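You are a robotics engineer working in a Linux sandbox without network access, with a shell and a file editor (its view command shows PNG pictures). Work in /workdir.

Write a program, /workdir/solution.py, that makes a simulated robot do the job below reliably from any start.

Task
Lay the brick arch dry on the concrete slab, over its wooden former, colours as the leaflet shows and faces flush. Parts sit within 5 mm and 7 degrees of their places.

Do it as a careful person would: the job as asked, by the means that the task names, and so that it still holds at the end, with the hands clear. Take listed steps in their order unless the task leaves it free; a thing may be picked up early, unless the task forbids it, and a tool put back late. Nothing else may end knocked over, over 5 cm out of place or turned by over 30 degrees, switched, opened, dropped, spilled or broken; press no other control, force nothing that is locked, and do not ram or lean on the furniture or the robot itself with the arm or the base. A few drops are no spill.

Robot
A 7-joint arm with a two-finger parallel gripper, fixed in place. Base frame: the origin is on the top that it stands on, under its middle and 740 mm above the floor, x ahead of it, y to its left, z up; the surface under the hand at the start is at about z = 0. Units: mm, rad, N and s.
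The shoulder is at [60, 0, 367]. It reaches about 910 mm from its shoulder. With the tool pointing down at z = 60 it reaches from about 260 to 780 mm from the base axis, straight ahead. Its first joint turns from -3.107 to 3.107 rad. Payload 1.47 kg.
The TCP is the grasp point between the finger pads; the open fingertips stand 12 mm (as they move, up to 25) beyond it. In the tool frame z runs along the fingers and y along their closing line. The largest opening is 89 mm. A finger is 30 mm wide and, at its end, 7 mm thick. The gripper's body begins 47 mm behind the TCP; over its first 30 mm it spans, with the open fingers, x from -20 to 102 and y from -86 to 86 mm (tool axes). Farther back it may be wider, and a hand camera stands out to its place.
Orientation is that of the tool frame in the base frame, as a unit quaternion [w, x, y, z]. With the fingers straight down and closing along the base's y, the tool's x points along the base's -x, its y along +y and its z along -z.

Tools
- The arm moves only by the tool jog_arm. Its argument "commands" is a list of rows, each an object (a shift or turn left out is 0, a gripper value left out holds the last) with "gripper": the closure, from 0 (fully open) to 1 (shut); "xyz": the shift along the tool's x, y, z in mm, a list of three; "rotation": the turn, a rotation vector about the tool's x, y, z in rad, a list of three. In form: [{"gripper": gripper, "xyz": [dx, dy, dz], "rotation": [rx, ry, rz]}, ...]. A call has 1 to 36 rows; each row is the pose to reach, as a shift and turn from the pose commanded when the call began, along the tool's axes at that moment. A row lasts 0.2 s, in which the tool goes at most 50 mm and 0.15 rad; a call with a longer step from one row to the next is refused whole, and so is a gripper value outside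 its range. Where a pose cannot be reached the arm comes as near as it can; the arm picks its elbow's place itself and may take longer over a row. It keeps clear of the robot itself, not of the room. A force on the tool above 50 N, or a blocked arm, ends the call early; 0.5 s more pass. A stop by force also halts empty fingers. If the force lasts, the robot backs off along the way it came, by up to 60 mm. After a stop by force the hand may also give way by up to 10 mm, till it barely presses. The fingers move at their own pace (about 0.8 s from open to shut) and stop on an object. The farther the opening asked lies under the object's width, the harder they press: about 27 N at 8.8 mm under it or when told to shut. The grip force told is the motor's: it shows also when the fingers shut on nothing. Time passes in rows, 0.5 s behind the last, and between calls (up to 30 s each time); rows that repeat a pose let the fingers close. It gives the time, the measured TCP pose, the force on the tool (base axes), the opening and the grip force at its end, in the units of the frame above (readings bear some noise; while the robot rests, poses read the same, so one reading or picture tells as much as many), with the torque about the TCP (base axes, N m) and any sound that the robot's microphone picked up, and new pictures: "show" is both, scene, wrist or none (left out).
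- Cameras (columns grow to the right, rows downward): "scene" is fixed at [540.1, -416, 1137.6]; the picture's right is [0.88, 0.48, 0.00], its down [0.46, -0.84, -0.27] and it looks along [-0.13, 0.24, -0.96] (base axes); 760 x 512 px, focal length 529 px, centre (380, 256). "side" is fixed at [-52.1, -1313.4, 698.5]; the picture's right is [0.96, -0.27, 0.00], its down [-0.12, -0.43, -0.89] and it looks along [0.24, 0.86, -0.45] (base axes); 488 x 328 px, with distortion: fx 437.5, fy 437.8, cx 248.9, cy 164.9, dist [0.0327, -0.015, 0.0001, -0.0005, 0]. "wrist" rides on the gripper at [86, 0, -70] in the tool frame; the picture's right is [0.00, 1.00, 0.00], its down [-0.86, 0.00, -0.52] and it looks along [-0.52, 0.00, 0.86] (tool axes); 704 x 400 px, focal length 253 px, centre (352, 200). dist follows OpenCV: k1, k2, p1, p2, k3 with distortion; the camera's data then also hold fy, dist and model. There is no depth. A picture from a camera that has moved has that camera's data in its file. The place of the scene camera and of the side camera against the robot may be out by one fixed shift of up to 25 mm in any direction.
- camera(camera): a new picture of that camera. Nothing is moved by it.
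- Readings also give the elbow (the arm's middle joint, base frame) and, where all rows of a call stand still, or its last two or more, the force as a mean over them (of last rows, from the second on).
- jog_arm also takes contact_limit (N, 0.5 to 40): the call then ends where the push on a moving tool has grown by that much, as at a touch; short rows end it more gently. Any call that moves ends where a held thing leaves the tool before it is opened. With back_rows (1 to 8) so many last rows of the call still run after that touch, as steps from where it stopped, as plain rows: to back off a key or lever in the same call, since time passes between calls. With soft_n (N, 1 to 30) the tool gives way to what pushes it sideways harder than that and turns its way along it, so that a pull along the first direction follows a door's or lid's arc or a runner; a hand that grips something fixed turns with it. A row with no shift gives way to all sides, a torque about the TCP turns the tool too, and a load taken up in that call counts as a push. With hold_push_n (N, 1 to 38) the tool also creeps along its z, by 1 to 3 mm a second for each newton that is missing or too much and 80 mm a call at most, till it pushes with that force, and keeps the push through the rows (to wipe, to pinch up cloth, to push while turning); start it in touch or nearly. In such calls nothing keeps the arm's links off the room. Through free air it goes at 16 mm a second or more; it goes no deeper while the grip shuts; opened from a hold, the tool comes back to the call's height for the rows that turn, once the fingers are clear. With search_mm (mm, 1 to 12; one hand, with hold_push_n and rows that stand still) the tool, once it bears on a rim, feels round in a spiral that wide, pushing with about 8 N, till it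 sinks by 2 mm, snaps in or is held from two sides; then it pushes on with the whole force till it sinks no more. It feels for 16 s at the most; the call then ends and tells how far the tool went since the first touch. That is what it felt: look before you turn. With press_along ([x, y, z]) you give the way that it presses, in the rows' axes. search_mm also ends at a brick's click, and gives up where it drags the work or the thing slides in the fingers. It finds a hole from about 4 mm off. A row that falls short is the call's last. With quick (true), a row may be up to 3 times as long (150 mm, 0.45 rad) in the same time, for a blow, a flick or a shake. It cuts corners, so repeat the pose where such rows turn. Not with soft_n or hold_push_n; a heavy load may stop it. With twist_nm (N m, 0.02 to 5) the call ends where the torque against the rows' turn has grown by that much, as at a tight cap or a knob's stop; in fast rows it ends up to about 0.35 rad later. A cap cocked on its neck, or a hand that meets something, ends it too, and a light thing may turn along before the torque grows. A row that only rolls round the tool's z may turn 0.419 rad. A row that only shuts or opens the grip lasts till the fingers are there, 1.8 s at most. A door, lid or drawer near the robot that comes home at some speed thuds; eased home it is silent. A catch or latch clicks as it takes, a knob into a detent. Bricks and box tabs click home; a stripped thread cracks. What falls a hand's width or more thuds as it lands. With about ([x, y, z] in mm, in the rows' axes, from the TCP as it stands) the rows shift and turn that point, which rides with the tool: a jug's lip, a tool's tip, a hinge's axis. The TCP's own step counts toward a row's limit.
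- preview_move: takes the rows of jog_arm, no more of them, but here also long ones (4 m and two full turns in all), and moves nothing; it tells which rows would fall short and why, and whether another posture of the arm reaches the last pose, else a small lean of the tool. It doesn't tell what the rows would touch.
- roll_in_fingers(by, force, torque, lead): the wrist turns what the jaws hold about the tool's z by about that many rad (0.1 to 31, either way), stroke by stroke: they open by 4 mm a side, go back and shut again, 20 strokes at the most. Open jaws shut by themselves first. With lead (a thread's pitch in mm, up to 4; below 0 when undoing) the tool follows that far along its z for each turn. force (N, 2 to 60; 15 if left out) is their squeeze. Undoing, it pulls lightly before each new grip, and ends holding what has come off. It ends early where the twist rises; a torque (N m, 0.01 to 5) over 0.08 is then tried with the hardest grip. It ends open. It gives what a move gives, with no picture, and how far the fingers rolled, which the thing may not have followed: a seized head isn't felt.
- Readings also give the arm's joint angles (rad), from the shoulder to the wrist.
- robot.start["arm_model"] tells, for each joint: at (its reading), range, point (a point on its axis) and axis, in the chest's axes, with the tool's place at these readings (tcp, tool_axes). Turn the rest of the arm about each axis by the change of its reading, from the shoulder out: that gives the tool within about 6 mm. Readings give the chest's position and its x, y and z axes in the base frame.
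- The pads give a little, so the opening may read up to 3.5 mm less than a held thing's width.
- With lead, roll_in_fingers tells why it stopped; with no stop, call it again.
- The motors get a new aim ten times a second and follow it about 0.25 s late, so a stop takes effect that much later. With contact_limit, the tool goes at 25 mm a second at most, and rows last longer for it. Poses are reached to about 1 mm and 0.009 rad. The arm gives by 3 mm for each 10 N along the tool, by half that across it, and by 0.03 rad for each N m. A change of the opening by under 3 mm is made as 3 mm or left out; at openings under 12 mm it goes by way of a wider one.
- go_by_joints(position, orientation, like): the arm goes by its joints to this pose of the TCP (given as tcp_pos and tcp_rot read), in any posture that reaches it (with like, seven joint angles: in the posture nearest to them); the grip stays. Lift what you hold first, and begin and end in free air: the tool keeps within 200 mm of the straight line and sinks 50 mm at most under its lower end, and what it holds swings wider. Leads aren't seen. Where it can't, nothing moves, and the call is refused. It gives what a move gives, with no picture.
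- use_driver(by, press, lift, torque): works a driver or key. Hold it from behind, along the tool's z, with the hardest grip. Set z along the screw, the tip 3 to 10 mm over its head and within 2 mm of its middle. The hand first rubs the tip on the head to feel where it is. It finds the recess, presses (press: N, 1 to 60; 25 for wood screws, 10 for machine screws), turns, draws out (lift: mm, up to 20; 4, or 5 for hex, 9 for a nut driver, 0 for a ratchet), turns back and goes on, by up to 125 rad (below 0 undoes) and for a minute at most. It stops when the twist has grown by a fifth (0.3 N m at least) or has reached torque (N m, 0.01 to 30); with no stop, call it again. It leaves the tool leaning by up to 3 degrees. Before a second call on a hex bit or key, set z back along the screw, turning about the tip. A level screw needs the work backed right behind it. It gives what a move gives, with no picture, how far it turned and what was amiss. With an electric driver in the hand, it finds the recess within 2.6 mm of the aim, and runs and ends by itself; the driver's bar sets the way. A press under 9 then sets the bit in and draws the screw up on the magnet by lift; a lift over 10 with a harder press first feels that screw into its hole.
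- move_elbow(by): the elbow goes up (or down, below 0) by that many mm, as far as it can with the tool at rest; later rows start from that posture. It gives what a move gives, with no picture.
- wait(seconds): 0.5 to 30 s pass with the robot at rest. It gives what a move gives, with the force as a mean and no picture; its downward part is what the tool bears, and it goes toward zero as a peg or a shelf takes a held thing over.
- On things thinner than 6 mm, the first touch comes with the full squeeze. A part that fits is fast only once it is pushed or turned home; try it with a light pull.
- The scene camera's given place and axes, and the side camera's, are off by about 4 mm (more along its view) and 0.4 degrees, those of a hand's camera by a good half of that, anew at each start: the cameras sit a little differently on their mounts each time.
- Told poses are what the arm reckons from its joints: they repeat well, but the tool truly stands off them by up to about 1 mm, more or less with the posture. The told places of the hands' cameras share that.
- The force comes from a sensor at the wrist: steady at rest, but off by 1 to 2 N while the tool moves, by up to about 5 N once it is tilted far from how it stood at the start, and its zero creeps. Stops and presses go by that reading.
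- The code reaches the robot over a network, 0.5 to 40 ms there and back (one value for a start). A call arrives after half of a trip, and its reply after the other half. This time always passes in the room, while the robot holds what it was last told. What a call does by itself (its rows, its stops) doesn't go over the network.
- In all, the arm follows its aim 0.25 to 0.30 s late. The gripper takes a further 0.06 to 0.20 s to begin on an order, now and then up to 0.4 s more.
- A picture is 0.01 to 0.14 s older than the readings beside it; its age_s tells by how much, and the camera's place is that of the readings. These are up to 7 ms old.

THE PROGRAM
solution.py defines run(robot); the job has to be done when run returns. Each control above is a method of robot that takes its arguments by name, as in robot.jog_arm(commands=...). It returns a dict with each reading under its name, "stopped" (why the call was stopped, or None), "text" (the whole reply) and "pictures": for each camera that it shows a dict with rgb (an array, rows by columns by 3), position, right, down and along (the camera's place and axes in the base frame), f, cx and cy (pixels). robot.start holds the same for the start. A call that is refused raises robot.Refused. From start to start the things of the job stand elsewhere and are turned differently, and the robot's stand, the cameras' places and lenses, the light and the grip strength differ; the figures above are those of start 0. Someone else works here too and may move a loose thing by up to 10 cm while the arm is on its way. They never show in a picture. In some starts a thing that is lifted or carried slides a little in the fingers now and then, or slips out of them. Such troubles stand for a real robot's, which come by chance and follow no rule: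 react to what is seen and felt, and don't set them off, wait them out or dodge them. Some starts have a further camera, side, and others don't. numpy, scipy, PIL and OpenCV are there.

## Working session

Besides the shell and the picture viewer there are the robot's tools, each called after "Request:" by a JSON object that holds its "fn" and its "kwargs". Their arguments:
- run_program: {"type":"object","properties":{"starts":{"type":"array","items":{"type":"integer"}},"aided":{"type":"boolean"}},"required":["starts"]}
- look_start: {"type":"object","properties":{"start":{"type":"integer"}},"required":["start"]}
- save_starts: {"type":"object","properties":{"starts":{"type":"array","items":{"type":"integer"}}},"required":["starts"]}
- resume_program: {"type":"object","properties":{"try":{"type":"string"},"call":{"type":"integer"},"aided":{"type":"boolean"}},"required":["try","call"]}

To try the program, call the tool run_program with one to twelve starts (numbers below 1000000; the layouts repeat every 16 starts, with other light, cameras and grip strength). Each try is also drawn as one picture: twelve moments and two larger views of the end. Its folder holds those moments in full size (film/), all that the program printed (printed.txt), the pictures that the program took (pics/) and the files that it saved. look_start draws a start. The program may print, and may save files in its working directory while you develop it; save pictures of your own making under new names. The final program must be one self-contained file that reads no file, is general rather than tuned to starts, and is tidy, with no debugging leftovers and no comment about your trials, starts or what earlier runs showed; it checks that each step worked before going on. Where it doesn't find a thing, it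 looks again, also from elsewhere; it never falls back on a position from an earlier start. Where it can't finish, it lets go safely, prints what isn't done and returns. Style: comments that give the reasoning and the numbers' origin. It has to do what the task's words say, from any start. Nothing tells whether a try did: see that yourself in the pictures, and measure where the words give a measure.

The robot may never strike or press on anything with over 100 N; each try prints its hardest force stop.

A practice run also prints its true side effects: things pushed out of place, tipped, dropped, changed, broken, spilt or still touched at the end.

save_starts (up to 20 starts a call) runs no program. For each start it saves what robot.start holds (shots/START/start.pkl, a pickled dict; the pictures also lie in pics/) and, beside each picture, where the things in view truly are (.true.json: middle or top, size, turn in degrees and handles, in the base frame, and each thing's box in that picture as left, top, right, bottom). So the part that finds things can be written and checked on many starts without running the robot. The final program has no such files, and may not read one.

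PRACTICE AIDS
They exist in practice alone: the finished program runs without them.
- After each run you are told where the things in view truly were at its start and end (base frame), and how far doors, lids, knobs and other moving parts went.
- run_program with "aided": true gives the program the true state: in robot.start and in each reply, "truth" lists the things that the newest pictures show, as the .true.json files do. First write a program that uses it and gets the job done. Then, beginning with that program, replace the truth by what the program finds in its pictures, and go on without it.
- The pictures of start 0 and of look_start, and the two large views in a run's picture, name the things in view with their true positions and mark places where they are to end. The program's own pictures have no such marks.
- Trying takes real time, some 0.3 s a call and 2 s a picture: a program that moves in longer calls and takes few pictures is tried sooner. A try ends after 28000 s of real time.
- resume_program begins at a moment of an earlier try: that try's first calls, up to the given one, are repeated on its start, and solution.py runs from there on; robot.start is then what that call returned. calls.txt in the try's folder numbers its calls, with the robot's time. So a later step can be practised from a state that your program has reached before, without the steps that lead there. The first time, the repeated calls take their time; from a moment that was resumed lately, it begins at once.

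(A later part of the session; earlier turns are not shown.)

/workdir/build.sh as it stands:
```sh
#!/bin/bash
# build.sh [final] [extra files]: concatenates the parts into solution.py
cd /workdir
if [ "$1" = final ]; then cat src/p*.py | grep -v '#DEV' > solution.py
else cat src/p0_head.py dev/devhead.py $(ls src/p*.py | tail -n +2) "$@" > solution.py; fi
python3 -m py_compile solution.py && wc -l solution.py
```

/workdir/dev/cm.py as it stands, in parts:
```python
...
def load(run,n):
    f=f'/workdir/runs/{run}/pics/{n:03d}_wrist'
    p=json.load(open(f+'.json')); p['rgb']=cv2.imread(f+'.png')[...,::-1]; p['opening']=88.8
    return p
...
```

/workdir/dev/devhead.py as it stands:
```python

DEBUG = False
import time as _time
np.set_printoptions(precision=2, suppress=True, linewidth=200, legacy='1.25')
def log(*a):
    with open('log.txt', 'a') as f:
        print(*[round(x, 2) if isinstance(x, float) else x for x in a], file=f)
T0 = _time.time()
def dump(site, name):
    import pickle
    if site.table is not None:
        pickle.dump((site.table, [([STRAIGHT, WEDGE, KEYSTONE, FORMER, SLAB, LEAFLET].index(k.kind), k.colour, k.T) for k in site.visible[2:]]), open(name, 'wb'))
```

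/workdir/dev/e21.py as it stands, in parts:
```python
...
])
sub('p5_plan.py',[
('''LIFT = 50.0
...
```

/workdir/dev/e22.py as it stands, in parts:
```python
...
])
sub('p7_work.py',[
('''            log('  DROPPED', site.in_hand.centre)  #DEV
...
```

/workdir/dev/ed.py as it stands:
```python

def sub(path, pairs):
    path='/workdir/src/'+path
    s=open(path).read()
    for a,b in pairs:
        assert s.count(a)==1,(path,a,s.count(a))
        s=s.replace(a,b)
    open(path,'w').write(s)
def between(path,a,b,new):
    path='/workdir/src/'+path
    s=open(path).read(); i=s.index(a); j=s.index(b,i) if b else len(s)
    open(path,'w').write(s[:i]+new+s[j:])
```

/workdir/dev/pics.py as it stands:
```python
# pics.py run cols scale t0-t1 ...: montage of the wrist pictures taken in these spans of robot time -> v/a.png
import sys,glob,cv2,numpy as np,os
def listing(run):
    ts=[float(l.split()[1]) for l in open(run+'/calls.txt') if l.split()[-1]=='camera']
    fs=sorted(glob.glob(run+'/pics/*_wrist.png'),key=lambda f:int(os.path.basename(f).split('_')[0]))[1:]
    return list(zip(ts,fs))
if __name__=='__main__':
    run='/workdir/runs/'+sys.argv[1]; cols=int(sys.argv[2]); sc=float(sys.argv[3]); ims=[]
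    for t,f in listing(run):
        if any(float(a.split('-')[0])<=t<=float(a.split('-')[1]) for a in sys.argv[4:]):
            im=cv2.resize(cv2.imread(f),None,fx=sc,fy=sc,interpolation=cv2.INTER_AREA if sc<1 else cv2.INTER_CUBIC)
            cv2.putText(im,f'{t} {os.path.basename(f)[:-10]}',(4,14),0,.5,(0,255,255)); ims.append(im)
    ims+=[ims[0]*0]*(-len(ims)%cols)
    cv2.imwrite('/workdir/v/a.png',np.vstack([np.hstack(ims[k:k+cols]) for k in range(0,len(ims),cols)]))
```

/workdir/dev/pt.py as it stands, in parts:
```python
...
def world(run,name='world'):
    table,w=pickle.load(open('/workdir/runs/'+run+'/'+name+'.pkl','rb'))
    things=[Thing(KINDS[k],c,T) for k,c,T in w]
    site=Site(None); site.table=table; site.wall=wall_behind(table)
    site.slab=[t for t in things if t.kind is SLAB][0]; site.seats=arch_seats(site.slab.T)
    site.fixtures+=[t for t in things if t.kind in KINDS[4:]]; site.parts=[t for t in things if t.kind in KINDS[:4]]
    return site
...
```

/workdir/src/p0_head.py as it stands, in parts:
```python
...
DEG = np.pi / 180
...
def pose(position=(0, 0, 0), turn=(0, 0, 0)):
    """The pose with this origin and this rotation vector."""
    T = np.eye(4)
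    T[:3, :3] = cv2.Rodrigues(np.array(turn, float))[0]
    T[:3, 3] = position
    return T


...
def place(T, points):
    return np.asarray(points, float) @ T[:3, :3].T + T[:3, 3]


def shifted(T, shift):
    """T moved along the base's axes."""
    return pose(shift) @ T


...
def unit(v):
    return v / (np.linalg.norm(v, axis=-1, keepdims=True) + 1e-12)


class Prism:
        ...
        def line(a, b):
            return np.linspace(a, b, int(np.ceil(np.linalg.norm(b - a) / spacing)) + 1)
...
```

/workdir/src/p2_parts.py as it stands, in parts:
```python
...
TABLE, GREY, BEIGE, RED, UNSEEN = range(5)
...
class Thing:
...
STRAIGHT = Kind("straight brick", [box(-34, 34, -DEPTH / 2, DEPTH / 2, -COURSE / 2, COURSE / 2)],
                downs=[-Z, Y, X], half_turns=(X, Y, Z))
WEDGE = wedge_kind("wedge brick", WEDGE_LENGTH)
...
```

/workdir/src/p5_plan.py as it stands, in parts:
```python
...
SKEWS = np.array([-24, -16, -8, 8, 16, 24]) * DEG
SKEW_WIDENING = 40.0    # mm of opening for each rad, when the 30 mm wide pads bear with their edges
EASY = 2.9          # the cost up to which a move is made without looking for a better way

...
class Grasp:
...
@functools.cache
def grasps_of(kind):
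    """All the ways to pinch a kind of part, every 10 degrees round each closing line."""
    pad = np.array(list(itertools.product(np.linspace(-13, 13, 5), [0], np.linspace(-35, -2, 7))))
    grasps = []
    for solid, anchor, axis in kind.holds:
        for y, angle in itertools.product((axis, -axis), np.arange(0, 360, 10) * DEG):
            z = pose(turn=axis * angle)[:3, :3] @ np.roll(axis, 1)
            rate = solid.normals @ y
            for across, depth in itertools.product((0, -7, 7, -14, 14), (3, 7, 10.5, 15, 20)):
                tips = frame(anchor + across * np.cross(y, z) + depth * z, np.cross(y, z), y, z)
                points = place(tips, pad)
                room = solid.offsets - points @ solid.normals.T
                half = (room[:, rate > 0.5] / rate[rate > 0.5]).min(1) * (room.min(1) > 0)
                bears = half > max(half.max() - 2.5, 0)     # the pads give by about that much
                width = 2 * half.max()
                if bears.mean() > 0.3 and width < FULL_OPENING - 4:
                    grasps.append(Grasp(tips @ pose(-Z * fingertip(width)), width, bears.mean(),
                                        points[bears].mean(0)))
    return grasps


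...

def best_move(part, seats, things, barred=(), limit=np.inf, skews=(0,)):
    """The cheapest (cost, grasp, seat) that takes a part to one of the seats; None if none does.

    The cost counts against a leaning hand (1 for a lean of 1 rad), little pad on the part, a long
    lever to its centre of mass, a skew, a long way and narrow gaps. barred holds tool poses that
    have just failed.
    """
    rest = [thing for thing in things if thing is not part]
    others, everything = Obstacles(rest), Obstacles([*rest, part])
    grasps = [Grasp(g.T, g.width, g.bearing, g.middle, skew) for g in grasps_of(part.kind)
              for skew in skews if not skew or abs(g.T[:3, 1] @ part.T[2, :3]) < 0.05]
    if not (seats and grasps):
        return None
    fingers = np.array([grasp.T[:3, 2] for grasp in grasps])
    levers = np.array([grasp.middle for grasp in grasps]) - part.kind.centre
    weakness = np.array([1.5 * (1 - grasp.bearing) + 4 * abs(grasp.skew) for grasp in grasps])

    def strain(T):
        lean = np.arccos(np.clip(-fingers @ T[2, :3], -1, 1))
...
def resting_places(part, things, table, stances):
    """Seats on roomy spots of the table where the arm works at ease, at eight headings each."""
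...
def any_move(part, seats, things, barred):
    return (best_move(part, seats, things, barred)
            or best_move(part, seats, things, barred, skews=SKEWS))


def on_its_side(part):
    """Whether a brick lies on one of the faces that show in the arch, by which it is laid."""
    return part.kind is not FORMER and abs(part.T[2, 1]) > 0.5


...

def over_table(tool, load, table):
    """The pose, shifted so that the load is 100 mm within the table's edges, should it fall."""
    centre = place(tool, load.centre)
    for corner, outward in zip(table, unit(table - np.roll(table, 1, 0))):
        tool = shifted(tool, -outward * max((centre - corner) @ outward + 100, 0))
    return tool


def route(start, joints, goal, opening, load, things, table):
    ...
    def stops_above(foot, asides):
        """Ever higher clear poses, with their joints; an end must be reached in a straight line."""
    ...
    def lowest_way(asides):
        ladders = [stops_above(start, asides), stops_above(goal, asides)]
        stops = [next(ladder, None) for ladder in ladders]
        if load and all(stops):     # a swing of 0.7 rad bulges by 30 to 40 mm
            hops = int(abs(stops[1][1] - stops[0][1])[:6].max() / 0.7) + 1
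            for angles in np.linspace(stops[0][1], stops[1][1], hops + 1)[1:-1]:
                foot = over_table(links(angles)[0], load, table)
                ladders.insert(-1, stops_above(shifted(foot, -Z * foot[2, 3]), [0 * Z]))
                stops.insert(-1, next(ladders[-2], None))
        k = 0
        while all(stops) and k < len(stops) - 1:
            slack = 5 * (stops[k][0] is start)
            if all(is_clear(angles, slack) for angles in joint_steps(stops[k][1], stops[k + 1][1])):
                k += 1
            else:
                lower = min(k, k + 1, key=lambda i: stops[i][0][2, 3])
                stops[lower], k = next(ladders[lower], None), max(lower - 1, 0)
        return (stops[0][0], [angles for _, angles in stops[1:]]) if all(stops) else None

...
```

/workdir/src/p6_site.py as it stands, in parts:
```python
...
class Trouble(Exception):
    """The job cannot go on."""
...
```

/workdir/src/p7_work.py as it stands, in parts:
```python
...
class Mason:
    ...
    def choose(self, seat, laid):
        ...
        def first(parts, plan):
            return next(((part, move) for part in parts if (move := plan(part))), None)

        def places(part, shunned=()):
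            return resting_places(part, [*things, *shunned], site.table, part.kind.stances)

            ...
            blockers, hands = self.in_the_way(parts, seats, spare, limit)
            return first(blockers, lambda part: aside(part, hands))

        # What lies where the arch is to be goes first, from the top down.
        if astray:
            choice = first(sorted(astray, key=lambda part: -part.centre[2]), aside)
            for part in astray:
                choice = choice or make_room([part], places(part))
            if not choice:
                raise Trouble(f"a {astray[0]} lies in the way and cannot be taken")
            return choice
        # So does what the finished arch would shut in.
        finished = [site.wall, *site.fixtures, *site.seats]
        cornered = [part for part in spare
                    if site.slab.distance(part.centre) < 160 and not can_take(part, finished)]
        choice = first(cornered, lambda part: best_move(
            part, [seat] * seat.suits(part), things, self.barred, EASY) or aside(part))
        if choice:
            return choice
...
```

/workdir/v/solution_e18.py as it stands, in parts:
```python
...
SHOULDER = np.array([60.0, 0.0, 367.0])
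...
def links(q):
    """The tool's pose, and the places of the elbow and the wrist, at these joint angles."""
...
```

Request:
{"fn": "run_program", "kwargs": {"starts": [800,801,802,803,804,805,806,807,808,809,810,811]}}

```text
start 800: the program ran to its end; ended at 688 s after 469 calls; force stops 0; side effects: none; picture: runs/022_start800/film.png
truly, at the start (base frame, mm): wooden former middle [22.0, -223.0, 87.0], turned 28.0 degrees; red straight brick middle [421.0, -181.0, 15.0], turned 173.0 degrees; red straight brick middle [549.0, -134.0, 15.0], turned -86.0 degrees; beige straight brick middle [252.0, -405.0, 15.0], turned -64.0 degrees; beige straight brick middle [625.0, -41.0, 15.0], turned 117.0 degrees; red straight brick middle [145.0, -539.0, 15.0], turned 143.0 degrees; red straight brick middle [689.0, 100.0, 15.0], turned 25.0 degrees; beige wedge brick middle [286.0, -284.0, 20.0], turned 14.0 degrees; beige wedge brick middle [585.0, 115.0, 20.0], turned 42.0 degrees; red wedge brick middle [171.0, -319.0, 20.0], turned 50.0 degrees; red wedge brick middle [644.0, 210.0, 20.0], turned 34.0 degrees; beige wedge brick middle [-45.0, -370.0, 33.0], turned -78.0 degrees; beige wedge brick middle [586.0, 306.0, 33.0], turned 108.0 degrees; red wedge brick middle [339.0, 93.0, 33.0], turned 160.0 degrees; red wedge brick middle [408.0, 173.0, 33.0], turned -48.0 degrees; grey keystone middle [512.0, 153.0, 42.0], turned 148.0 degrees
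truly, at the end (base frame, mm): wooden former middle [364.0, -66.0, 109.0], turned -135.0 degrees; red straight brick middle [280.0, -152.0, 37.0], turned 45.0 degrees; red straight brick middle [451.0, 19.0, 37.0], turned 45.0 degrees; beige straight brick middle [278.0, -152.0, 67.0], turned -135.0 degrees; beige straight brick middle [451.0, 19.0, 67.0], turned -135.0 degrees; red straight brick middle [279.0, -153.0, 97.0], turned 45.0 degrees; red straight brick middle [450.0, 19.0, 97.0], turned 45.0 degrees; beige wedge brick middle [448.0, 16.0, 132.0], turned -135.0 degrees; beige wedge brick middle [281.0, -150.0, 132.0], turned -135.0 degrees; red wedge brick middle [437.0, 5.0, 170.0], turned -135.0 degrees; red wedge brick middle [291.0, -140.0, 171.0], turned -135.0 degrees; beige wedge brick middle [310.0, -121.0, 202.0], turned -135.0 degrees; beige wedge brick middle [418.0, -12.0, 202.0], turned -135.0 degrees; red wedge brick middle [393.0, -38.0, 223.0], turned -135.0 degrees; red wedge brick middle [335.0, -96.0, 222.0], turned -135.0 degrees; grey keystone middle [365.0, -66.0, 239.0], turned 45.0 degrees
The arch is laid.

start 801: the program ran to its end; ended at 1105 s after 778 calls; force stops 0; side effects: none; picture: runs/022_start801/film.png
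truly, at the start (base frame, mm): wooden former middle [197.0, -271.0, 87.0], turned 84.0 degrees; red straight brick middle [510.0, 138.0, 15.0], turned -74.0 degrees; red straight brick middle [419.0, 160.0, 15.0], turned -62.0 degrees; beige straight brick middle [458.0, 23.0, 15.0], turned 64.0 degrees; beige straight brick middle [477.0, 393.0, 15.0], turned -82.0 degrees; red straight brick middle [462.0, -167.0, 15.0], turned -68.0 degrees; red straight brick middle [438.0, 256.0, 15.0], turned -33.0 degrees; beige wedge brick middle [315.0, -133.0, 20.0], turned 85.0 degrees; beige wedge brick middle [299.0, 403.0, 20.0], turned 73.0 degrees; red wedge brick middle [302.0, -262.0, 20.0], turned 106.0 degrees; red wedge brick middle [297.0, 510.0, 20.0], turned 57.0 degrees; beige wedge brick middle [476.0, -291.0, 33.0], turned -60.0 degrees; beige wedge brick middle [393.0, 477.0, 33.0], turned 148.0 degrees; red wedge brick middle [197.0, 511.0, 33.0], turned 25.0 degrees; red wedge brick middle [177.0, 424.0, 33.0], turned 84.0 degrees; grey keystone middle [170.0, 337.0, 42.0], turned 73.0 degrees
truly, at the end (base frame, mm): wooden former middle [306.0, 110.0, 109.0], turned 90.0 degrees; red straight brick middle [305.0, 233.0, 97.0], turned 90.0 degrees; red straight brick middle [305.0, -12.0, 97.0], turned 90.0 degrees; beige straight brick middle [304.0, -11.0, 67.0], turned 90.0 degrees; beige straight brick middle [305.0, 231.0, 67.0], turned -90.0 degrees; red straight brick middle [305.0, -11.0, 37.0], turned 90.0 degrees; red straight brick middle [305.0, 231.0, 37.0], turned 90.0 degrees; beige wedge brick middle [305.0, -10.0, 132.0], turned 88.0 degrees; beige wedge brick middle [305.0, 228.0, 132.0], turned 90.0 degrees; red wedge brick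 middle [305.0, 212.0, 170.0], turned -90.0 degrees; red wedge brick middle [305.0, 7.0, 170.0], turned -91.0 degrees; beige wedge brick middle [305.0, 33.0, 201.0], turned -91.0 degrees; beige wedge brick middle [305.0, 186.0, 201.0], turned -90.0 degrees; red wedge brick middle [306.0, 68.0, 222.0], turned -90.0 degrees; red wedge brick middle [305.0, 151.0, 222.0], turned -90.0 degrees; grey keystone middle [305.0, 111.0, 239.0], turned 90.0 degrees
The red wedge brick has slipped out of the fingers.
The beige wedge brick has touched something short of its seat.
The beige wedge brick has slipped out of the fingers.
The red wedge brick is taken off the slab.
The grey keystone has slipped out of the fingers.
The arch is laid.

start 802: the program ran to its end; ended at 797 s after 577 calls; force stops 0; side effects: none; picture: runs/022_start802/film.png
truly, at the start (base frame, mm): wooden former middle [75.0, -212.0, 87.0], turned -24.0 degrees; red straight brick middle [490.0, 121.0, 15.0], turned -125.0 degrees; red straight brick middle [487.0, 217.0, 15.0], turned -83.0 degrees; beige straight brick middle [491.0, 18.0, 15.0], turned 9.0 degrees; beige straight brick middle [449.0, 325.0, 15.0], turned 105.0 degrees; red straight brick middle [410.0, -100.0, 15.0], turned 153.0 degrees; red straight brick middle [423.0, 420.0, 15.0], turned 108.0 degrees; beige wedge brick middle [220.0, -115.0, 20.0], turned 79.0 degrees; beige wedge brick middle [272.0, 406.0, 20.0], turned 110.0 degrees; red wedge brick middle [320.0, -173.0, 20.0], turned 76.0 degrees; red wedge brick middle [269.0, 534.0, 20.0], turned 58.0 degrees; beige wedge brick middle [402.0, -215.0, 33.0], turned 90.0 degrees; beige wedge brick middle [392.0, 228.0, 33.0], turned -23.0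 degrees; red wedge brick middle [177.0, 350.0, 33.0], turned -165.0 degrees; red wedge brick middle [268.0, 714.0, 33.0], turned -152.0 degrees; grey keystone middle [440.0, 601.0, 42.0], turned 54.0 degrees
truly, at the end (base frame, mm): wooden former middle [305.0, 160.0, 109.0], turned 90.0 degrees; red straight brick middle [305.0, 40.0, 37.0], turned -90.0 degrees; red straight brick middle [305.0, 41.0, 97.0], turned -90.0 degrees; beige straight brick middle [304.0, 39.0, 67.0], turned -90.0 degrees; beige straight brick middle [304.0, 282.0, 67.0], turned 90.0 degrees; red straight brick middle [305.0, 283.0, 97.0], turned -90.0 degrees; red straight brick middle [304.0, 282.0, 37.0], turned 90.0 degrees; beige wedge brick middle [304.0, 84.0, 202.0], turned 90.0 degrees; beige wedge brick middle [305.0, 278.0, 132.0], turned 90.0 degrees; red wedge brick middle [305.0, 119.0, 222.0], turned 90.0 degrees; red wedge brick middle [305.0, 264.0, 171.0], turned 90.0 degrees; beige wedge brick middle [304.0, 237.0, 202.0], turned 90.0 degrees; beige wedge brick middle [305.0, 43.0, 132.0], turned 91.0 degrees; red wedge brick middle [304.0, 58.0, 170.0], turned 90.0 degrees; red wedge brick middle [304.0, 202.0, 222.0], turned -89.0 degrees; grey keystone middle [305.0, 160.0, 239.0], turned -90.0 degrees
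The red straight brick has slipped out of the fingers.
The beige wedge brick has slipped out of the fingers.
The red wedge brick has slipped out of the fingers.
The arch is laid.

start 803: the program ran to its end; ended at 684 s after 482 calls; force stops 0; side effects: none; picture: runs/022_start803/film.png
truly, at the start (base frame, mm): wooden former middle [163.0, -195.0, 87.0], turned 40.0 degrees; red straight brick middle [445.0, -152.0, 15.0], turned -48.0 degrees; red straight brick middle [509.0, -49.0, 15.0], turned -141.0 degrees; beige straight brick middle [433.0, -270.0, 15.0], turned 156.0 degrees; beige straight brick middle [650.0, 54.0, 15.0], turned 151.0 degrees; red straight brick middle [298.0, -279.0, 15.0], turned -135.0 degrees; red straight brick middle [615.0, -103.0, 15.0], turned 47.0 degrees; beige wedge brick middle [258.0, -204.0, 20.0], turned 43.0 degrees; beige wedge brick middle [564.0, 215.0, 20.0], turned 78.0 degrees; red wedge brick middle [201.0, -329.0, 20.0], turned 30.0 degrees; red wedge brick middle [674.0, 260.0, 20.0], turned 37.0 degrees; beige wedge brick middle [280.0, -409.0, 33.0], turned -19.0 degrees; beige wedge brick middle [797.0, 203.0, 33.0], turned 48.0 degrees; red wedge brick middle [330.0, 119.0, 33.0], turned -55.0 degrees; red wedge brick middle [384.0, 195.0, 33.0], turned 142.0 degrees; grey keystone middle [793.0, 87.0, 42.0], turned -114.0 degrees
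truly, at the end (base frame, mm): wooden former middle [435.0, 4.0, 109.0], turned -135.0 degrees; red straight brick middle [350.0, -81.0, 37.0], turned -135.0 degrees; red straight brick middle [349.0, -82.0, 97.0], turned -135.0 degrees; beige straight brick middle [349.0, -82.0, 67.0], turned 45.0 degrees; beige straight brick middle [520.0, 90.0, 67.0], turned -135.0 degrees; red straight brick middle [521.0, 90.0, 97.0], turned -135.0 degrees; red straight brick middle [521.0, 90.0, 37.0], turned -135.0 degrees; beige wedge brick middle [352.0, -79.0, 132.0], turned 45.0 degrees; beige wedge brick middle [518.0, 88.0, 132.0], turned 45.0 degrees; red wedge brick middle [362.0, -68.0, 170.0], turned 45.0 degrees; red wedge brick middle [508.0, 76.0, 170.0], turned 45.0 degrees; beige wedge brick middle [382.0, -51.0, 202.0], turned 45.0 degrees; beige wedge brick middle [489.0, 58.0, 202.0], turned 45.0 degrees; red wedge brick middle [464.0, 33.0, 222.0], turned -135.0 degrees; red wedge brick middle [406.0, -26.0, 222.0], turned -135.0 degrees; grey keystone middle [435.0, 3.0, 239.0], turned -135.0 degrees
The arch is laid.

start 804: the program ran to its end; ended at 683 s after 473 calls; force stops 0; side effects: none; picture: runs/022_start804/film.png
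truly, at the start (base frame, mm): wooden former middle [211.0, -198.0, 50.0], turned 43.0 degrees; red straight brick middle [575.0, -74.0, 15.0], turned 51.0 degrees; red straight brick middle [430.0, -204.0, 15.0], turned 103.0 degrees; beige straight brick middle [312.0, 64.0, 15.0], turned 45.0 degrees; beige straight brick middle [697.0, -11.0, 15.0], turned 131.0 degrees; red straight brick middle [196.0, -366.0, 15.0], turned -148.0 degrees; red straight brick middle [758.0, 70.0, 15.0], turned -2.0 degrees; beige wedge brick middle [304.0, -231.0, 20.0], turned 57.0 degrees; beige wedge brick middle [587.0, 222.0, 20.0], turned 50.0 degrees; red wedge brick middle [143.0, -305.0, 20.0], turned 48.0 degrees; red wedge brick middle [688.0, 334.0, 20.0], turned 60.0 degrees; beige wedge brick middle [260.0, -446.0, 33.0], turned 172.0 degrees; beige wedge brick middle [695.0, 150.0, 33.0], turned 12.0 degrees; red wedge brick middle [529.0, 306.0, 33.0], turned -148.0 degrees; red wedge brick middle [318.0, 177.0, 33.0], turned 176.0 degrees; grey keystone middle [696.0, 468.0, 42.0], turned -47.0 degrees
truly, at the end (base frame, mm): wooden former middle [435.0, 4.0, 109.0], turned -135.0 degrees; red straight brick middle [522.0, 90.0, 97.0], turned -135.0 degrees; red straight brick middle [350.0, -82.0, 37.0], turned 45.0 degrees; beige straight brick middle [522.0, 90.0, 67.0], turned 46.0 degrees; beige straight brick middle [348.0, -82.0, 67.0], turned 45.0 degrees; red straight brick middle [349.0, -82.0, 97.0], turned -135.0 degrees; red straight brick middle [521.0, 90.0, 37.0], turned -135.0 degrees; beige wedge brick middle [518.0, 87.0, 132.0], turned -135.0 degrees; beige wedge brick middle [353.0, -79.0, 132.0], turned -135.0 degrees; red wedge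 brick middle [508.0, 76.0, 171.0], turned -135.0 degrees; red wedge brick middle [363.0, -68.0, 170.0], turned -135.0 degrees; beige wedge brick middle [382.0, -50.0, 202.0], turned -135.0 degrees; beige wedge brick middle [489.0, 58.0, 202.0], turned -135.0 degrees; red wedge brick middle [407.0, -24.0, 223.0], turned -135.0 degrees; red wedge brick middle [464.0, 33.0, 222.0], turned -135.0 degrees; grey keystone middle [436.0, 5.0, 239.0], turned 45.0 degrees
The arch is laid.

start 805: the program ran to its end; ended at 767 s after 534 calls; force stops 0; side effects: none; picture: runs/022_start805/film.png
truly, at the start (base frame, mm): wooden former middle [67.0, -205.0, 87.0], turned 38.0 degrees; red straight brick middle [703.0, -6.0, 15.0], turned 172.0 degrees; red straight brick middle [370.0, -282.0, 15.0], turned 53.0 degrees; beige straight brick middle [509.0, -174.0, 15.0], turned -111.0 degrees; beige straight brick middle [593.0, -97.0, 15.0], turned 159.0 degrees; red straight brick middle [278.0, -383.0, 15.0], turned 179.0 degrees; red straight brick middle [351.0, 104.0, 15.0], turned 83.0 degrees; beige wedge brick middle [195.0, -249.0, 20.0], turned 37.0 degrees; beige wedge brick middle [521.0, 124.0, 20.0], turned 15.0 degrees; red wedge brick middle [77.0, -346.0, 20.0], turned 80.0 degrees; red wedge brick middle [608.0, 243.0, 20.0], turned 72.0 degrees; beige wedge brick middle [196.0, -465.0, 33.0], turned 109.0 degrees; beige wedge brick middle [802.0, 172.0, 33.0], turned 89.0 degrees; red wedge brick middle [762.0, 320.0, 33.0], turned 113.0 degrees; red wedge brick middle [682.0, 106.0, 33.0], turned -48.0 degrees; grey keystone middle [566.0, 18.0, 42.0], turned 151.0 degrees
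truly, at the end (base frame, mm): wooden former middle [363.0, -67.0, 109.0], turned 45.0 degrees; red straight brick middle [450.0, 19.0, 97.0], turned -135.0 degrees; red straight brick middle [278.0, -153.0, 37.0], turned 45.0 degrees; beige straight brick middle [278.0, -153.0, 67.0], turned -135.0 degrees; beige straight brick middle [450.0, 19.0, 67.0], turned -135.0 degrees; red straight brick middle [278.0, -153.0, 97.0], turned -135.0 degrees; red straight brick middle [448.0, 18.0, 37.0], turned 45.0 degrees; beige wedge brick middle [281.0, -150.0, 132.0], turned 45.0 degrees; beige wedge brick middle [310.0, -122.0, 202.0], turned -135.0 degrees; red wedge brick middle [291.0, -140.0, 171.0], turned 45.0 degrees; red wedge brick middle [436.0, 5.0, 171.0], turned 45.0 degrees; beige wedge brick middle [446.0, 15.0, 132.0], turned -135.0 degrees; beige wedge brick middle [417.0, -13.0, 202.0], turned -135.0 degrees; red wedge brick middle [392.0, -38.0, 222.0], turned 45.0 degrees; red wedge brick middle [335.0, -96.0, 223.0], turned -136.0 degrees; grey keystone middle [364.0, -67.0, 239.0], turned -135.0 degrees
The arch is laid.

start 806: the program ran to its end; ended at 677 s after 478 calls; force stops 0; side effects: none; picture: runs/022_start806/film.png
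truly, at the start (base frame, mm): wooden former middle [151.0, -215.0, 87.0], turned 73.0 degrees; red straight brick middle [450.0, 85.0, 15.0], turned -147.0 degrees; red straight brick middle [416.0, 173.0, 15.0], turned -12.0 degrees; beige straight brick middle [421.0, -10.0, 15.0], turned -169.0 degrees; beige straight brick middle [487.0, 276.0, 15.0], turned 98.0 degrees; red straight brick middle [424.0, -169.0, 15.0], turned 104.0 degrees; red straight brick middle [327.0, 589.0, 15.0], turned -74.0 degrees; beige wedge brick middle [285.0, -134.0, 20.0], turned 84.0 degrees; beige wedge brick middle [300.0, 378.0, 20.0], turned 53.0 degrees; red wedge brick middle [316.0, -242.0, 20.0], turned 71.0 degrees; red wedge brick middle [299.0, 487.0, 20.0], turned 97.0 degrees; beige wedge brick middle [463.0, -291.0, 33.0], turned 132.0 degrees; beige wedge brick middle [449.0, 382.0, 33.0], turned -76.0 degrees; red wedge brick middle [458.0, 523.0, 33.0], turned 5.0 degrees; red wedge brick middle [211.0, 484.0, 33.0], turned -69.0 degrees; grey keystone middle [172.0, 632.0, 42.0], turned -32.0 degrees
truly, at the end (base frame, mm): wooden former middle [305.0, 109.0, 109.0], turned -90.0 degrees; red straight brick middle [305.0, -12.0, 37.0], turned 90.0 degrees; red straight brick middle [305.0, 232.0, 37.0], turned 90.0 degrees; beige straight brick middle [305.0, -12.0, 67.0], turned -90.0 degrees; beige straight brick middle [305.0, 231.0, 67.0], turned -90.0 degrees; red straight brick middle [305.0, -11.0, 97.0], turned -90.0 degrees; red straight brick middle [305.0, 232.0, 97.0], turned -90.0 degrees; beige wedge brick middle [305.0, -7.0, 132.0], turned 90.0 degrees; beige wedge brick middle [305.0, 227.0, 132.0], turned 90.0 degrees; red wedge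 brick middle [305.0, 212.0, 170.0], turned -90.0 degrees; red wedge brick middle [306.0, 68.0, 223.0], turned -90.0 degrees; beige wedge brick middle [305.0, 33.0, 202.0], turned -90.0 degrees; beige wedge brick middle [305.0, 186.0, 202.0], turned -90.0 degrees; red wedge brick middle [305.0, 151.0, 222.0], turned 90.0 degrees; red wedge brick middle [305.0, 7.0, 171.0], turned -90.0 degrees; grey keystone middle [306.0, 109.0, 239.0], turned 90.0 degrees
The red straight brick has slipped out of the fingers.
The arch is laid.

start 807: the program ran to its end; ended at 754 s after 534 calls; force stops 0; side effects: none; picture: runs/022_start807/film.png
truly, at the start (base frame, mm): wooden former middle [194.0, -248.0, 87.0], turned -73.0 degrees; red straight brick middle [204.0, 213.0, 15.0], turned -166.0 degrees; red straight brick middle [103.0, 252.0, 15.0], turned -167.0 degrees; beige straight brick middle [436.0, 147.0, 15.0], turned -103.0 degrees; beige straight brick middle [423.0, 616.0, 15.0], turned 26.0 degrees; red straight brick middle [477.0, -47.0, 15.0], turned 173.0 degrees; red straight brick middle [205.0, 458.0, 15.0], turned -69.0 degrees; beige wedge brick middle [257.0, -60.0, 20.0], turned 106.0 degrees; beige wedge brick middle [435.0, 388.0, 20.0], turned 69.0 degrees; red wedge brick middle [416.0, -200.0, 20.0], turned 94.0 degrees; red wedge brick middle [331.0, 578.0, 20.0], turned 91.0 degrees; beige wedge brick middle [384.0, -76.0, 33.0], turned 106.0 degrees; beige wedge brick middle [354.0, 411.0, 33.0], turned -98.0 degrees; red wedge brick middle [404.0, 490.0, 33.0], turned 86.0 degrees; red wedge brick middle [494.0, 498.0, 33.0], turned -111.0 degrees; grey keystone middle [396.0, 713.0, 42.0], turned 2.0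 degrees
truly, at the end (base frame, mm): wooden former middle [305.0, 209.0, 109.0], turned -90.0 degrees; red straight brick middle [306.0, 89.0, 97.0], turned 90.0 degrees; red straight brick middle [305.0, 331.0, 97.0], turned -90.0 degrees; beige straight brick middle [305.0, 331.0, 67.0], turned 90.0 degrees; beige straight brick middle [305.0, 89.0, 67.0], turned 90.0 degrees; red straight brick middle [306.0, 89.0, 37.0], turned 90.0 degrees; red straight brick middle [305.0, 332.0, 37.0], turned -90.0 degrees; beige wedge brick middle [305.0, 327.0, 132.0], turned -90.0 degrees; beige wedge brick middle [306.0, 133.0, 202.0], turned -90.0 degrees; red wedge brick middle [306.0, 107.0, 170.0], turned 90.0 degrees; red wedge brick middle [306.0, 312.0, 170.0], turned 90.0 degrees; beige wedge brick middle [306.0, 92.0, 132.0], turned -90.0 degrees; beige wedge brick middle [307.0, 286.0, 202.0], turned 90.0 degrees; red wedge brick middle [306.0, 251.0, 222.0], turned -91.0 degrees; red wedge brick middle [306.0, 168.0, 222.0], turned 90.0 degrees; grey keystone middle [305.0, 208.0, 239.0], turned -90.0 degrees
The arch is laid.

start 808: the program ran to its end; ended at 865 s after 615 calls; force stops 0; side effects: none; picture: runs/022_start808/film.png
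truly, at the start (base frame, mm): wooden former middle [216.0, -206.0, 87.0], turned -92.0 degrees; red straight brick middle [471.0, 183.0, 15.0], turned 99.0 degrees; red straight brick middle [453.0, 332.0, 15.0], turned 78.0 degrees; beige straight brick middle [420.0, 34.0, 15.0], turned 173.0 degrees; beige straight brick middle [506.0, 685.0, 15.0], turned 96.0 degrees; red straight brick middle [452.0, -105.0, 15.0], turned 129.0 degrees; red straight brick middle [210.0, 472.0, 15.0], turned 21.0 degrees; beige wedge brick middle [206.0, 33.0, 20.0], turned 84.0 degrees; beige wedge brick middle [349.0, 489.0, 20.0], turned 54.0 degrees; red wedge brick middle [322.0, -122.0, 20.0], turned 102.0 degrees; red wedge brick middle [373.0, 608.0, 20.0], turned 92.0 degrees; beige wedge brick middle [392.0, 114.0, 33.0], turned 21.0 degrees; beige wedge brick middle [454.0, 502.0, 33.0], turned -123.0 degrees; red wedge brick middle [154.0, 265.0, 33.0], turned 78.0 degrees; red wedge brick middle [412.0, 726.0, 33.0], turned -172.0 degrees; grey keystone middle [213.0, 615.0, 42.0], turned 98.0 degrees
truly, at the end (base frame, mm): wooden former middle [305.0, 210.0, 109.0], turned 90.0 degrees; red straight brick middle [304.0, 88.0, 37.0], turned -90.0 degrees; red straight brick middle [305.0, 330.0, 37.0], turned -88.0 degrees; beige straight brick middle [305.0, 332.0, 67.0], turned 90.0 degrees; beige straight brick middle [305.0, 89.0, 67.0], turned 90.0 degrees; red straight brick middle [306.0, 332.0, 97.0], turned -90.0 degrees; red straight brick middle [305.0, 89.0, 97.0], turned -90.0 degrees; beige wedge brick middle [305.0, 93.0, 132.0], turned 90.0 degrees; beige wedge brick middle [305.0, 328.0, 132.0], turned 90.0 degrees; red wedge brick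 middle [305.0, 108.0, 171.0], turned 90.0 degrees; red wedge brick middle [305.0, 313.0, 171.0], turned 90.0 degrees; beige wedge brick middle [306.0, 287.0, 201.0], turned -90.0 degrees; beige wedge brick middle [305.0, 134.0, 202.0], turned 90.0 degrees; red wedge brick middle [305.0, 250.0, 223.0], turned -90.0 degrees; red wedge brick middle [490.0, 742.0, 20.0], turned 139.0 degrees; grey keystone middle [456.0, 386.0, 42.0], turned 89.0 degrees
The red straight brick has slipped out of the fingers.
The beige straight brick is taken off the slab.
The beige wedge brick has slipped out of the fingers.
The red wedge brick has slipped out of the fingers.
Stopped: there is no way to bring a red wedge brick.
Not laid: red wedge brick, grey keystone

start 809: the program ran to its end; ended at 631 s after 451 calls; force stops 0; side effects: none; picture: runs/022_start809/film.png
truly, at the start (base frame, mm): wooden former middle [110.0, -314.0, 87.0], turned 90.0 degrees; red straight brick middle [437.0, 66.0, 15.0], turned -85.0 degrees; red straight brick middle [441.0, 183.0, 15.0], turned -20.0 degrees; beige straight brick middle [442.0, -33.0, 15.0], turned -21.0 degrees; beige straight brick middle [382.0, 435.0, 15.0], turned 54.0 degrees; red straight brick middle [425.0, -164.0, 15.0], turned 128.0 degrees; red straight brick middle [475.0, 426.0, 15.0], turned 3.0 degrees; beige wedge brick middle [340.0, -138.0, 20.0], turned 89.0 degrees; beige wedge brick middle [392.0, 319.0, 20.0], turned 60.0 degrees; red wedge brick middle [210.0, -308.0, 20.0], turned 94.0 degrees; red wedge brick middle [368.0, 541.0, 20.0], turned 97.0 degrees; beige wedge brick middle [517.0, -163.0, 33.0], turned -77.0 degrees; beige wedge brick middle [449.0, 628.0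, 33.0], turned -73.0 degrees; red wedge brick middle [229.0, 553.0, 33.0], turned -130.0 degrees; red wedge brick middle [189.0, 353.0, 33.0], turned -36.0 degrees; grey keystone middle [246.0, 458.0, 42.0], turned 151.0 degrees
truly, at the end (base frame, mm): wooden former middle [305.0, 110.0, 109.0], turned -90.0 degrees; red straight brick middle [304.0, -10.0, 37.0], turned -90.0 degrees; red straight brick middle [305.0, 232.0, 37.0], turned 90.0 degrees; beige straight brick middle [305.0, -12.0, 67.0], turned -90.0 degrees; beige straight brick middle [304.0, 232.0, 67.0], turned 90.0 degrees; red straight brick middle [305.0, -12.0, 97.0], turned -90.0 degrees; red straight brick middle [305.0, 232.0, 97.0], turned -90.0 degrees; beige wedge brick middle [305.0, -7.0, 132.0], turned 90.0 degrees; beige wedge brick middle [305.0, 228.0, 132.0], turned 91.0 degrees; red wedge brick middle [305.0, 8.0, 170.0], turned 90.0 degrees; red wedge brick middle [305.0, 213.0, 171.0], turned 90.0 degrees; beige wedge brick middle [305.0, 187.0, 202.0], turned 90.0 degrees; beige wedge brick middle [305.0, 34.0, 202.0], turned 90.0 degrees; red wedge brick middle [304.0, 70.0, 223.0], turned -90.0 degrees; red wedge brick middle [305.0, 151.0, 223.0], turned 90.0 degrees; grey keystone middle [305.0, 111.0, 239.0], turned -90.0 degrees
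The arch is laid.

start 810: the program ran to its end; ended at 825 s after 561 calls; force stops 0; side effects: none; picture: runs/022_start810/film.png
truly, at the start (base frame, mm): wooden former middle [84.0, -223.0, 87.0], turned 38.0 degrees; red straight brick middle [395.0, -181.0, 15.0], turned 108.0 degrees; red straight brick middle [357.0, 86.0, 15.0], turned 131.0 degrees; beige straight brick middle [541.0, -123.0, 15.0], turned 127.0 degrees; beige straight brick middle [350.0, -328.0, 15.0], turned 174.0 degrees; red straight brick middle [199.0, -397.0, 15.0], turned 168.0 degrees; red straight brick middle [668.0, -35.0, 15.0], turned -16.0 degrees; beige wedge brick middle [219.0, -279.0, 20.0], turned 32.0 degrees; beige wedge brick middle [489.0, 197.0, 20.0], turned 61.0 degrees; red wedge brick middle [113.0, -351.0, 20.0], turned 65.0 degrees; red wedge brick middle [722.0, 147.0, 20.0], turned 30.0 degrees; beige wedge brick middle [156.0, -505.0, 33.0], turned 162.0 degrees; beige wedge brick middle [794.0, 96.0, 33.0], turned -171.0 degrees; red wedge brick middle [554.0, 99.0, 33.0], turned -158.0 degrees; red wedge brick middle [567.0, 288.0, 33.0], turned 68.0 degrees; grey keystone middle [710.0, 257.0, 42.0], turned -53.0 degrees
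truly, at the end (base frame, mm): wooden former middle [364.0, -67.0, 109.0], turned -135.0 degrees; red straight brick middle [278.0, -152.0, 37.0], turned 45.0 degrees; red straight brick middle [449.0, 19.0, 37.0], turned 45.0 degrees; beige straight brick middle [450.0, 19.0, 67.0], turned 45.0 degrees; beige straight brick middle [279.0, -152.0, 67.0], turned -135.0 degrees; red straight brick middle [279.0, -153.0, 97.0], turned -135.0 degrees; red straight brick middle [451.0, 19.0, 97.0], turned -135.0 degrees; beige wedge brick middle [282.0, -150.0, 132.0], turned 45.0 degrees; beige wedge brick middle [447.0, 16.0, 132.0], turned 45.0 degrees; red wedge brick middle [437.0, 5.0, 170.0], turned -135.0 degrees; red wedge brick middle [336.0, -97.0, 223.0], turned -135.0 degrees; beige wedge brick middle [310.0, -121.0, 202.0], turned -135.0 degrees; beige wedge brick middle [419.0, -13.0, 202.0], turned -135.0 degrees; red wedge brick middle [291.0, -139.0, 171.0], turned -135.0 degrees; red wedge brick middle [393.0, -38.0, 222.0], turned -135.0 degrees; grey keystone middle [365.0, -66.0, 239.0], turned -135.0 degrees
A grasp has come to nothing.
The beige straight brick is no longer where it was on the table.
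The beige wedge brick has slipped out of the fingers.
The grey keystone has slipped out of the fingers.
The arch is laid.

start 811: the program ran to its end; ended at 700 s after 504 calls; force stops 0; side effects: none; picture: runs/022_start811/film.png
truly, at the start (base frame, mm): wooden former middle [222.0, -183.0, 87.0], turned -81.0 degrees; red straight brick middle [513.0, 408.0, 15.0], turned 77.0 degrees; red straight brick middle [443.0, 237.0, 15.0], turned 169.0 degrees; beige straight brick middle [494.0, -197.0, 15.0], turned -64.0 degrees; beige straight brick middle [401.0, 366.0, 15.0], turned 179.0 degrees; red straight brick middle [399.0, -67.0, 15.0], turned 15.0 degrees; red straight brick middle [486.0, 535.0, 15.0], turned -135.0 degrees; beige wedge brick middle [308.0, -66.0, 20.0], turned 82.0 degrees; beige wedge brick middle [380.0, 494.0, 20.0], turned 75.0 degrees; red wedge brick middle [351.0, -167.0, 20.0], turned 68.0 degrees; red wedge brick middle [323.0, 630.0, 20.0], turned 56.0 degrees; beige wedge brick middle [518.0, -32.0, 33.0], turned 13.0 degrees; beige wedge brick middle [249.0, 464.0, 33.0], turned 70.0 degrees; red wedge brick middle [150.0, 485.0, 33.0], turned 57.0 degrees; red wedge brick middle [205.0, 687.0, 33.0], turned -68.0 degrees; grey keystone middle [153.0, 269.0, 42.0], turned 128.0 degrees
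truly, at the end (base frame, mm): wooden former middle [305.0, 210.0, 109.0], turned 90.0 degrees; red straight brick middle [305.0, 88.0, 37.0], turned -90.0 degrees; red straight brick middle [305.0, 331.0, 37.0], turned -90.0 degrees; beige straight brick middle [306.0, 88.0, 67.0], turned -90.0 degrees; beige straight brick middle [306.0, 331.0, 67.0], turned 90.0 degrees; red straight brick middle [306.0, 88.0, 97.0], turned -90.0 degrees; red straight brick middle [305.0, 331.0, 97.0], turned -90.0 degrees; beige wedge brick middle [306.0, 92.0, 132.0], turned 90.0 degrees; beige wedge brick middle [306.0, 327.0, 132.0], turned 90.0 degrees; red wedge brick middle [306.0, 108.0, 170.0], turned 90.0 degrees; red wedge brick middle [306.0, 313.0, 171.0], turned 90.0 degrees; beige wedge brick middle [306.0, 134.0, 202.0], turned 90.0 degrees; beige wedge brick middle [306.0, 286.0, 202.0], turned -90.0 degrees; red wedge brick middle [306.0, 251.0, 223.0], turned 90.0 degrees; red wedge brick middle [307.0, 169.0, 222.0], turned 90.0 degrees; grey keystone middle [306.0, 211.0, 239.0], turned -90.0 degrees
The beige straight brick has slipped out of the fingers.
The arch is laid.
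```

```bash
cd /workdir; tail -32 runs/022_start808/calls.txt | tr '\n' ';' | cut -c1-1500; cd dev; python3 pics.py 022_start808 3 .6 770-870
```

```text
584 816.0 s jog_arm;585 819.3 s jog_arm;586 820.4 s jog_arm;587 822.4 s jog_arm;588 824.9 s jog_arm;589 828.5 s go_by_joints;590 828.5 s preview_move;591 828.5 s camera;592 831.1 s jog_arm;593 831.2 s camera;594 832.9 s jog_arm;595 832.9 s camera;596 834.3 s jog_arm;597 836.0 s jog_arm;598 837.2 s jog_arm;599 839.3 s jog_arm;600 839.3 s camera;601 843.4 s jog_arm;602 846.4 s go_by_joints;603 849.3 s go_by_joints;604 849.3 s preview_move;605 849.3 s camera;606 850.3 s jog_arm;607 853.6 s jog_arm;608 855.0 s jog_arm;609 856.9 s jog_arm;610 858.0 s jog_arm;611 858.7 s jog_arm;612 861.9 s jog_arm;613 863.2 s jog_arm;614 865.3 s go_by_joints;615 865.3 s camera;
```

View /workdir/v/a.png

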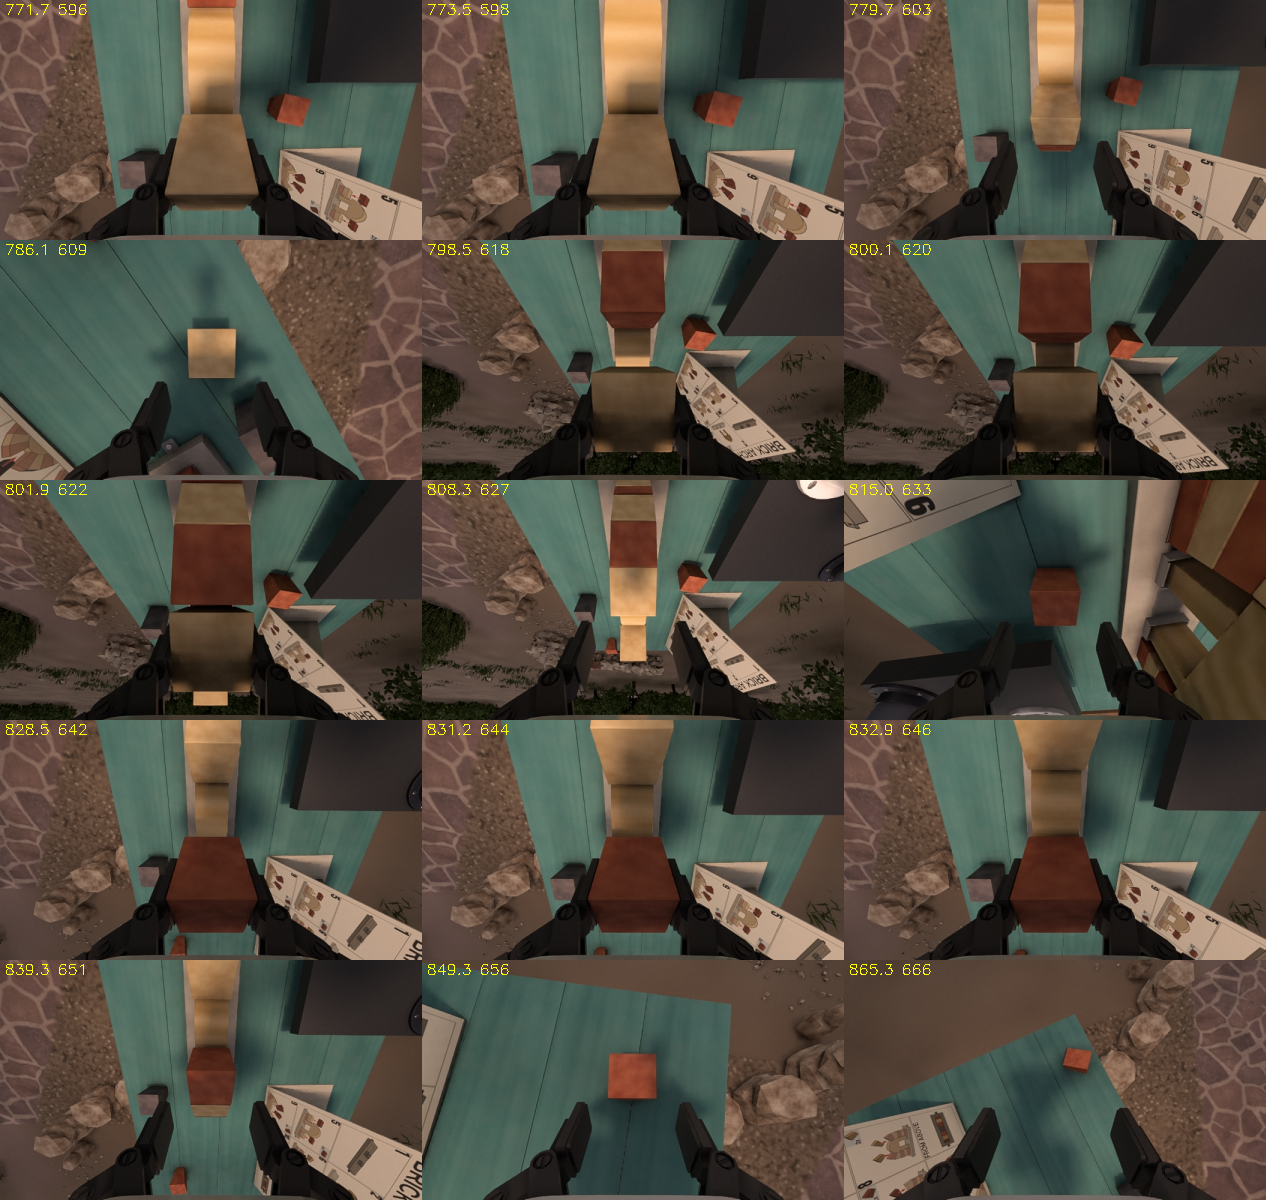

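```bash
cd /workdir/dev; cat > e23.py <<'EOF'
from ed import *
sub('p5_plan.py',[
('''def grasps_of(kind):
    """All the ways to pinch a kind of part, every 10 degrees round each closing line."""
''','''def grasps_of(kind, depths=DEEP):
    """All the ways to pinch a kind of part, every 10 degrees round each closing line."""
'''),
("itertools.product((0, -7, 7, -14, 14), (3, 7, 10.5, 15, 20))","itertools.product((0, -7, 7, -14, 14), depths)"),
('''EASY = 2.9 ''','''# How far the fingertips go past a part's middle; they stop short only of what is barely in reach.
DEEP, SHALLOW = (3, 7, 10.5, 15, 20), (-4, -9, -14)
EASY = 2.9 '''),
("barred=(), limit=np.inf, skews=(0,)):","barred=(), limit=np.inf, skews=(0,), depths=DEEP):"),
('''skew) for g in grasps_of(part.kind)
''','''skew) for g in grasps_of(part.kind, depths)
'''),
('''    return (best_move(part, seats, things, barred)
            or best_move(part, seats, things, barred, skews=SKEWS))
''','''    return (best_move(part, seats, things, barred)
            or best_move(part, seats, things, barred, skews=SKEWS))


def move_closer(part, seats, things, barred):
    """A move by the very fingertips, for a part that has rolled to the end of the arm's reach."""
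    return best_move(part, seats, things, barred, skews=(0, *SKEWS), depths=SHALLOW)
'''),
('''def over_table(tool, load, table):
    """The pose, shifted so that the load is 100 mm within the table's edges, should it fall."""
    centre = place(tool, load.centre)
    for corner, outward in zip(table, unit(table - np.roll(table, 1, 0))):
        tool = shifted(tool, -outward * max((centre - corner) @ outward + 100, 0))
    return tool
''','''def inward(centre, table):
    """The shift that brings a load 100 mm within the table and the arm's reach, should it fall."""
    out = (centre - SHOULDER) * [1, 1, 0]
    shift = -unit(out) * max(np.linalg.norm(out) - 720, 0)
    for corner, outward in zip(table, unit(table - np.roll(table, 1, 0))):
        shift = shift - outward * max((centre + shift - corner) @ outward + 100, 0)
    return shift
'''),
('''        ladders = [stops_above(start, asides), stops_above(goal, asides)]
''','''        safer = [inward(place(start, load.centre), table)] if load else []
        ladders = [stops_above(start, safer + asides), stops_above(goal, asides)]
'''),
('''                foot = over_table(links(angles)[0], load, table)
                ladders.insert(-1, stops_above(shifted(foot, -Z * foot[2, 3]), [0 * Z]))
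''','''                foot = links(angles)[0]
                ladders.insert(-1, stops_above(shifted(foot, -Z * foot[2, 3]),
                                               [inward(place(foot, load.centre), table)]))
'''),
])
sub('p7_work.py',[
('''        if not choice:
            raise Trouble(f"there is no way to bring a {seat}")
''','''        choice = choice or first(suited, lambda part: move_closer(
            part, places(part), things, self.barred))
        if not choice:
            raise Trouble(f"there is no way to bring a {seat}")
''')])
EOF
cp -r ../src ../v/src_022; python3 e23.py; cd ..; ./build.sh; cd dev; cat > t16.py <<'EOF'
# reach of the planner for a lone brick along the bearing of 808, by stance and heading
from pt import *
s=world('021_start712'); fixed=[s.wall,*s.fixtures]; u=unit(np.array([430,742.,0]))
for kind,name in ((WEDGE,'w'),(STRAIGHT,'s')):
  for si in ([1,0,3] if kind is WEDGE else [0]):
    row=[]
    for h in range(0,180,30):
        res=[]
        for f in (any_move,move_closer):
            last=0
            for r in range(800,900,10):
                p=Thing(kind,RED,pose(SHOULDER*[1,1,0]+u*r,Z*(np.arctan2(u[1],u[0])+h*DEG))@kind.stances[si])
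                if f(p,resting_places(p,fixed+[p],s.table,kind.stances),fixed+[p],[]): last=r
                elif last or r>820: break
            res.append(last)
        row.append(f'{h}:{res[0]}/{res[1]}')
    print(name,si,*row,flush=True)
EOF
OMP_NUM_THREADS=1 timeout 560 python3 t16.py
```

```text
2259 solution.py
w 1 0:850/870 30:840/860 60:830/840 90:830/850 120:810/830 150:830/850
w 0 0:860/870 30:850/860 60:840/860 90:850/860 120:840/860 150:850/860
w 3 0:850/860 30:840/850 60:840/850 90:850/870 120:840/850 150:840/850
s 0 0:840/860 30:830/850 60:830/840 90:840/850 120:830/840 150:830/850
```

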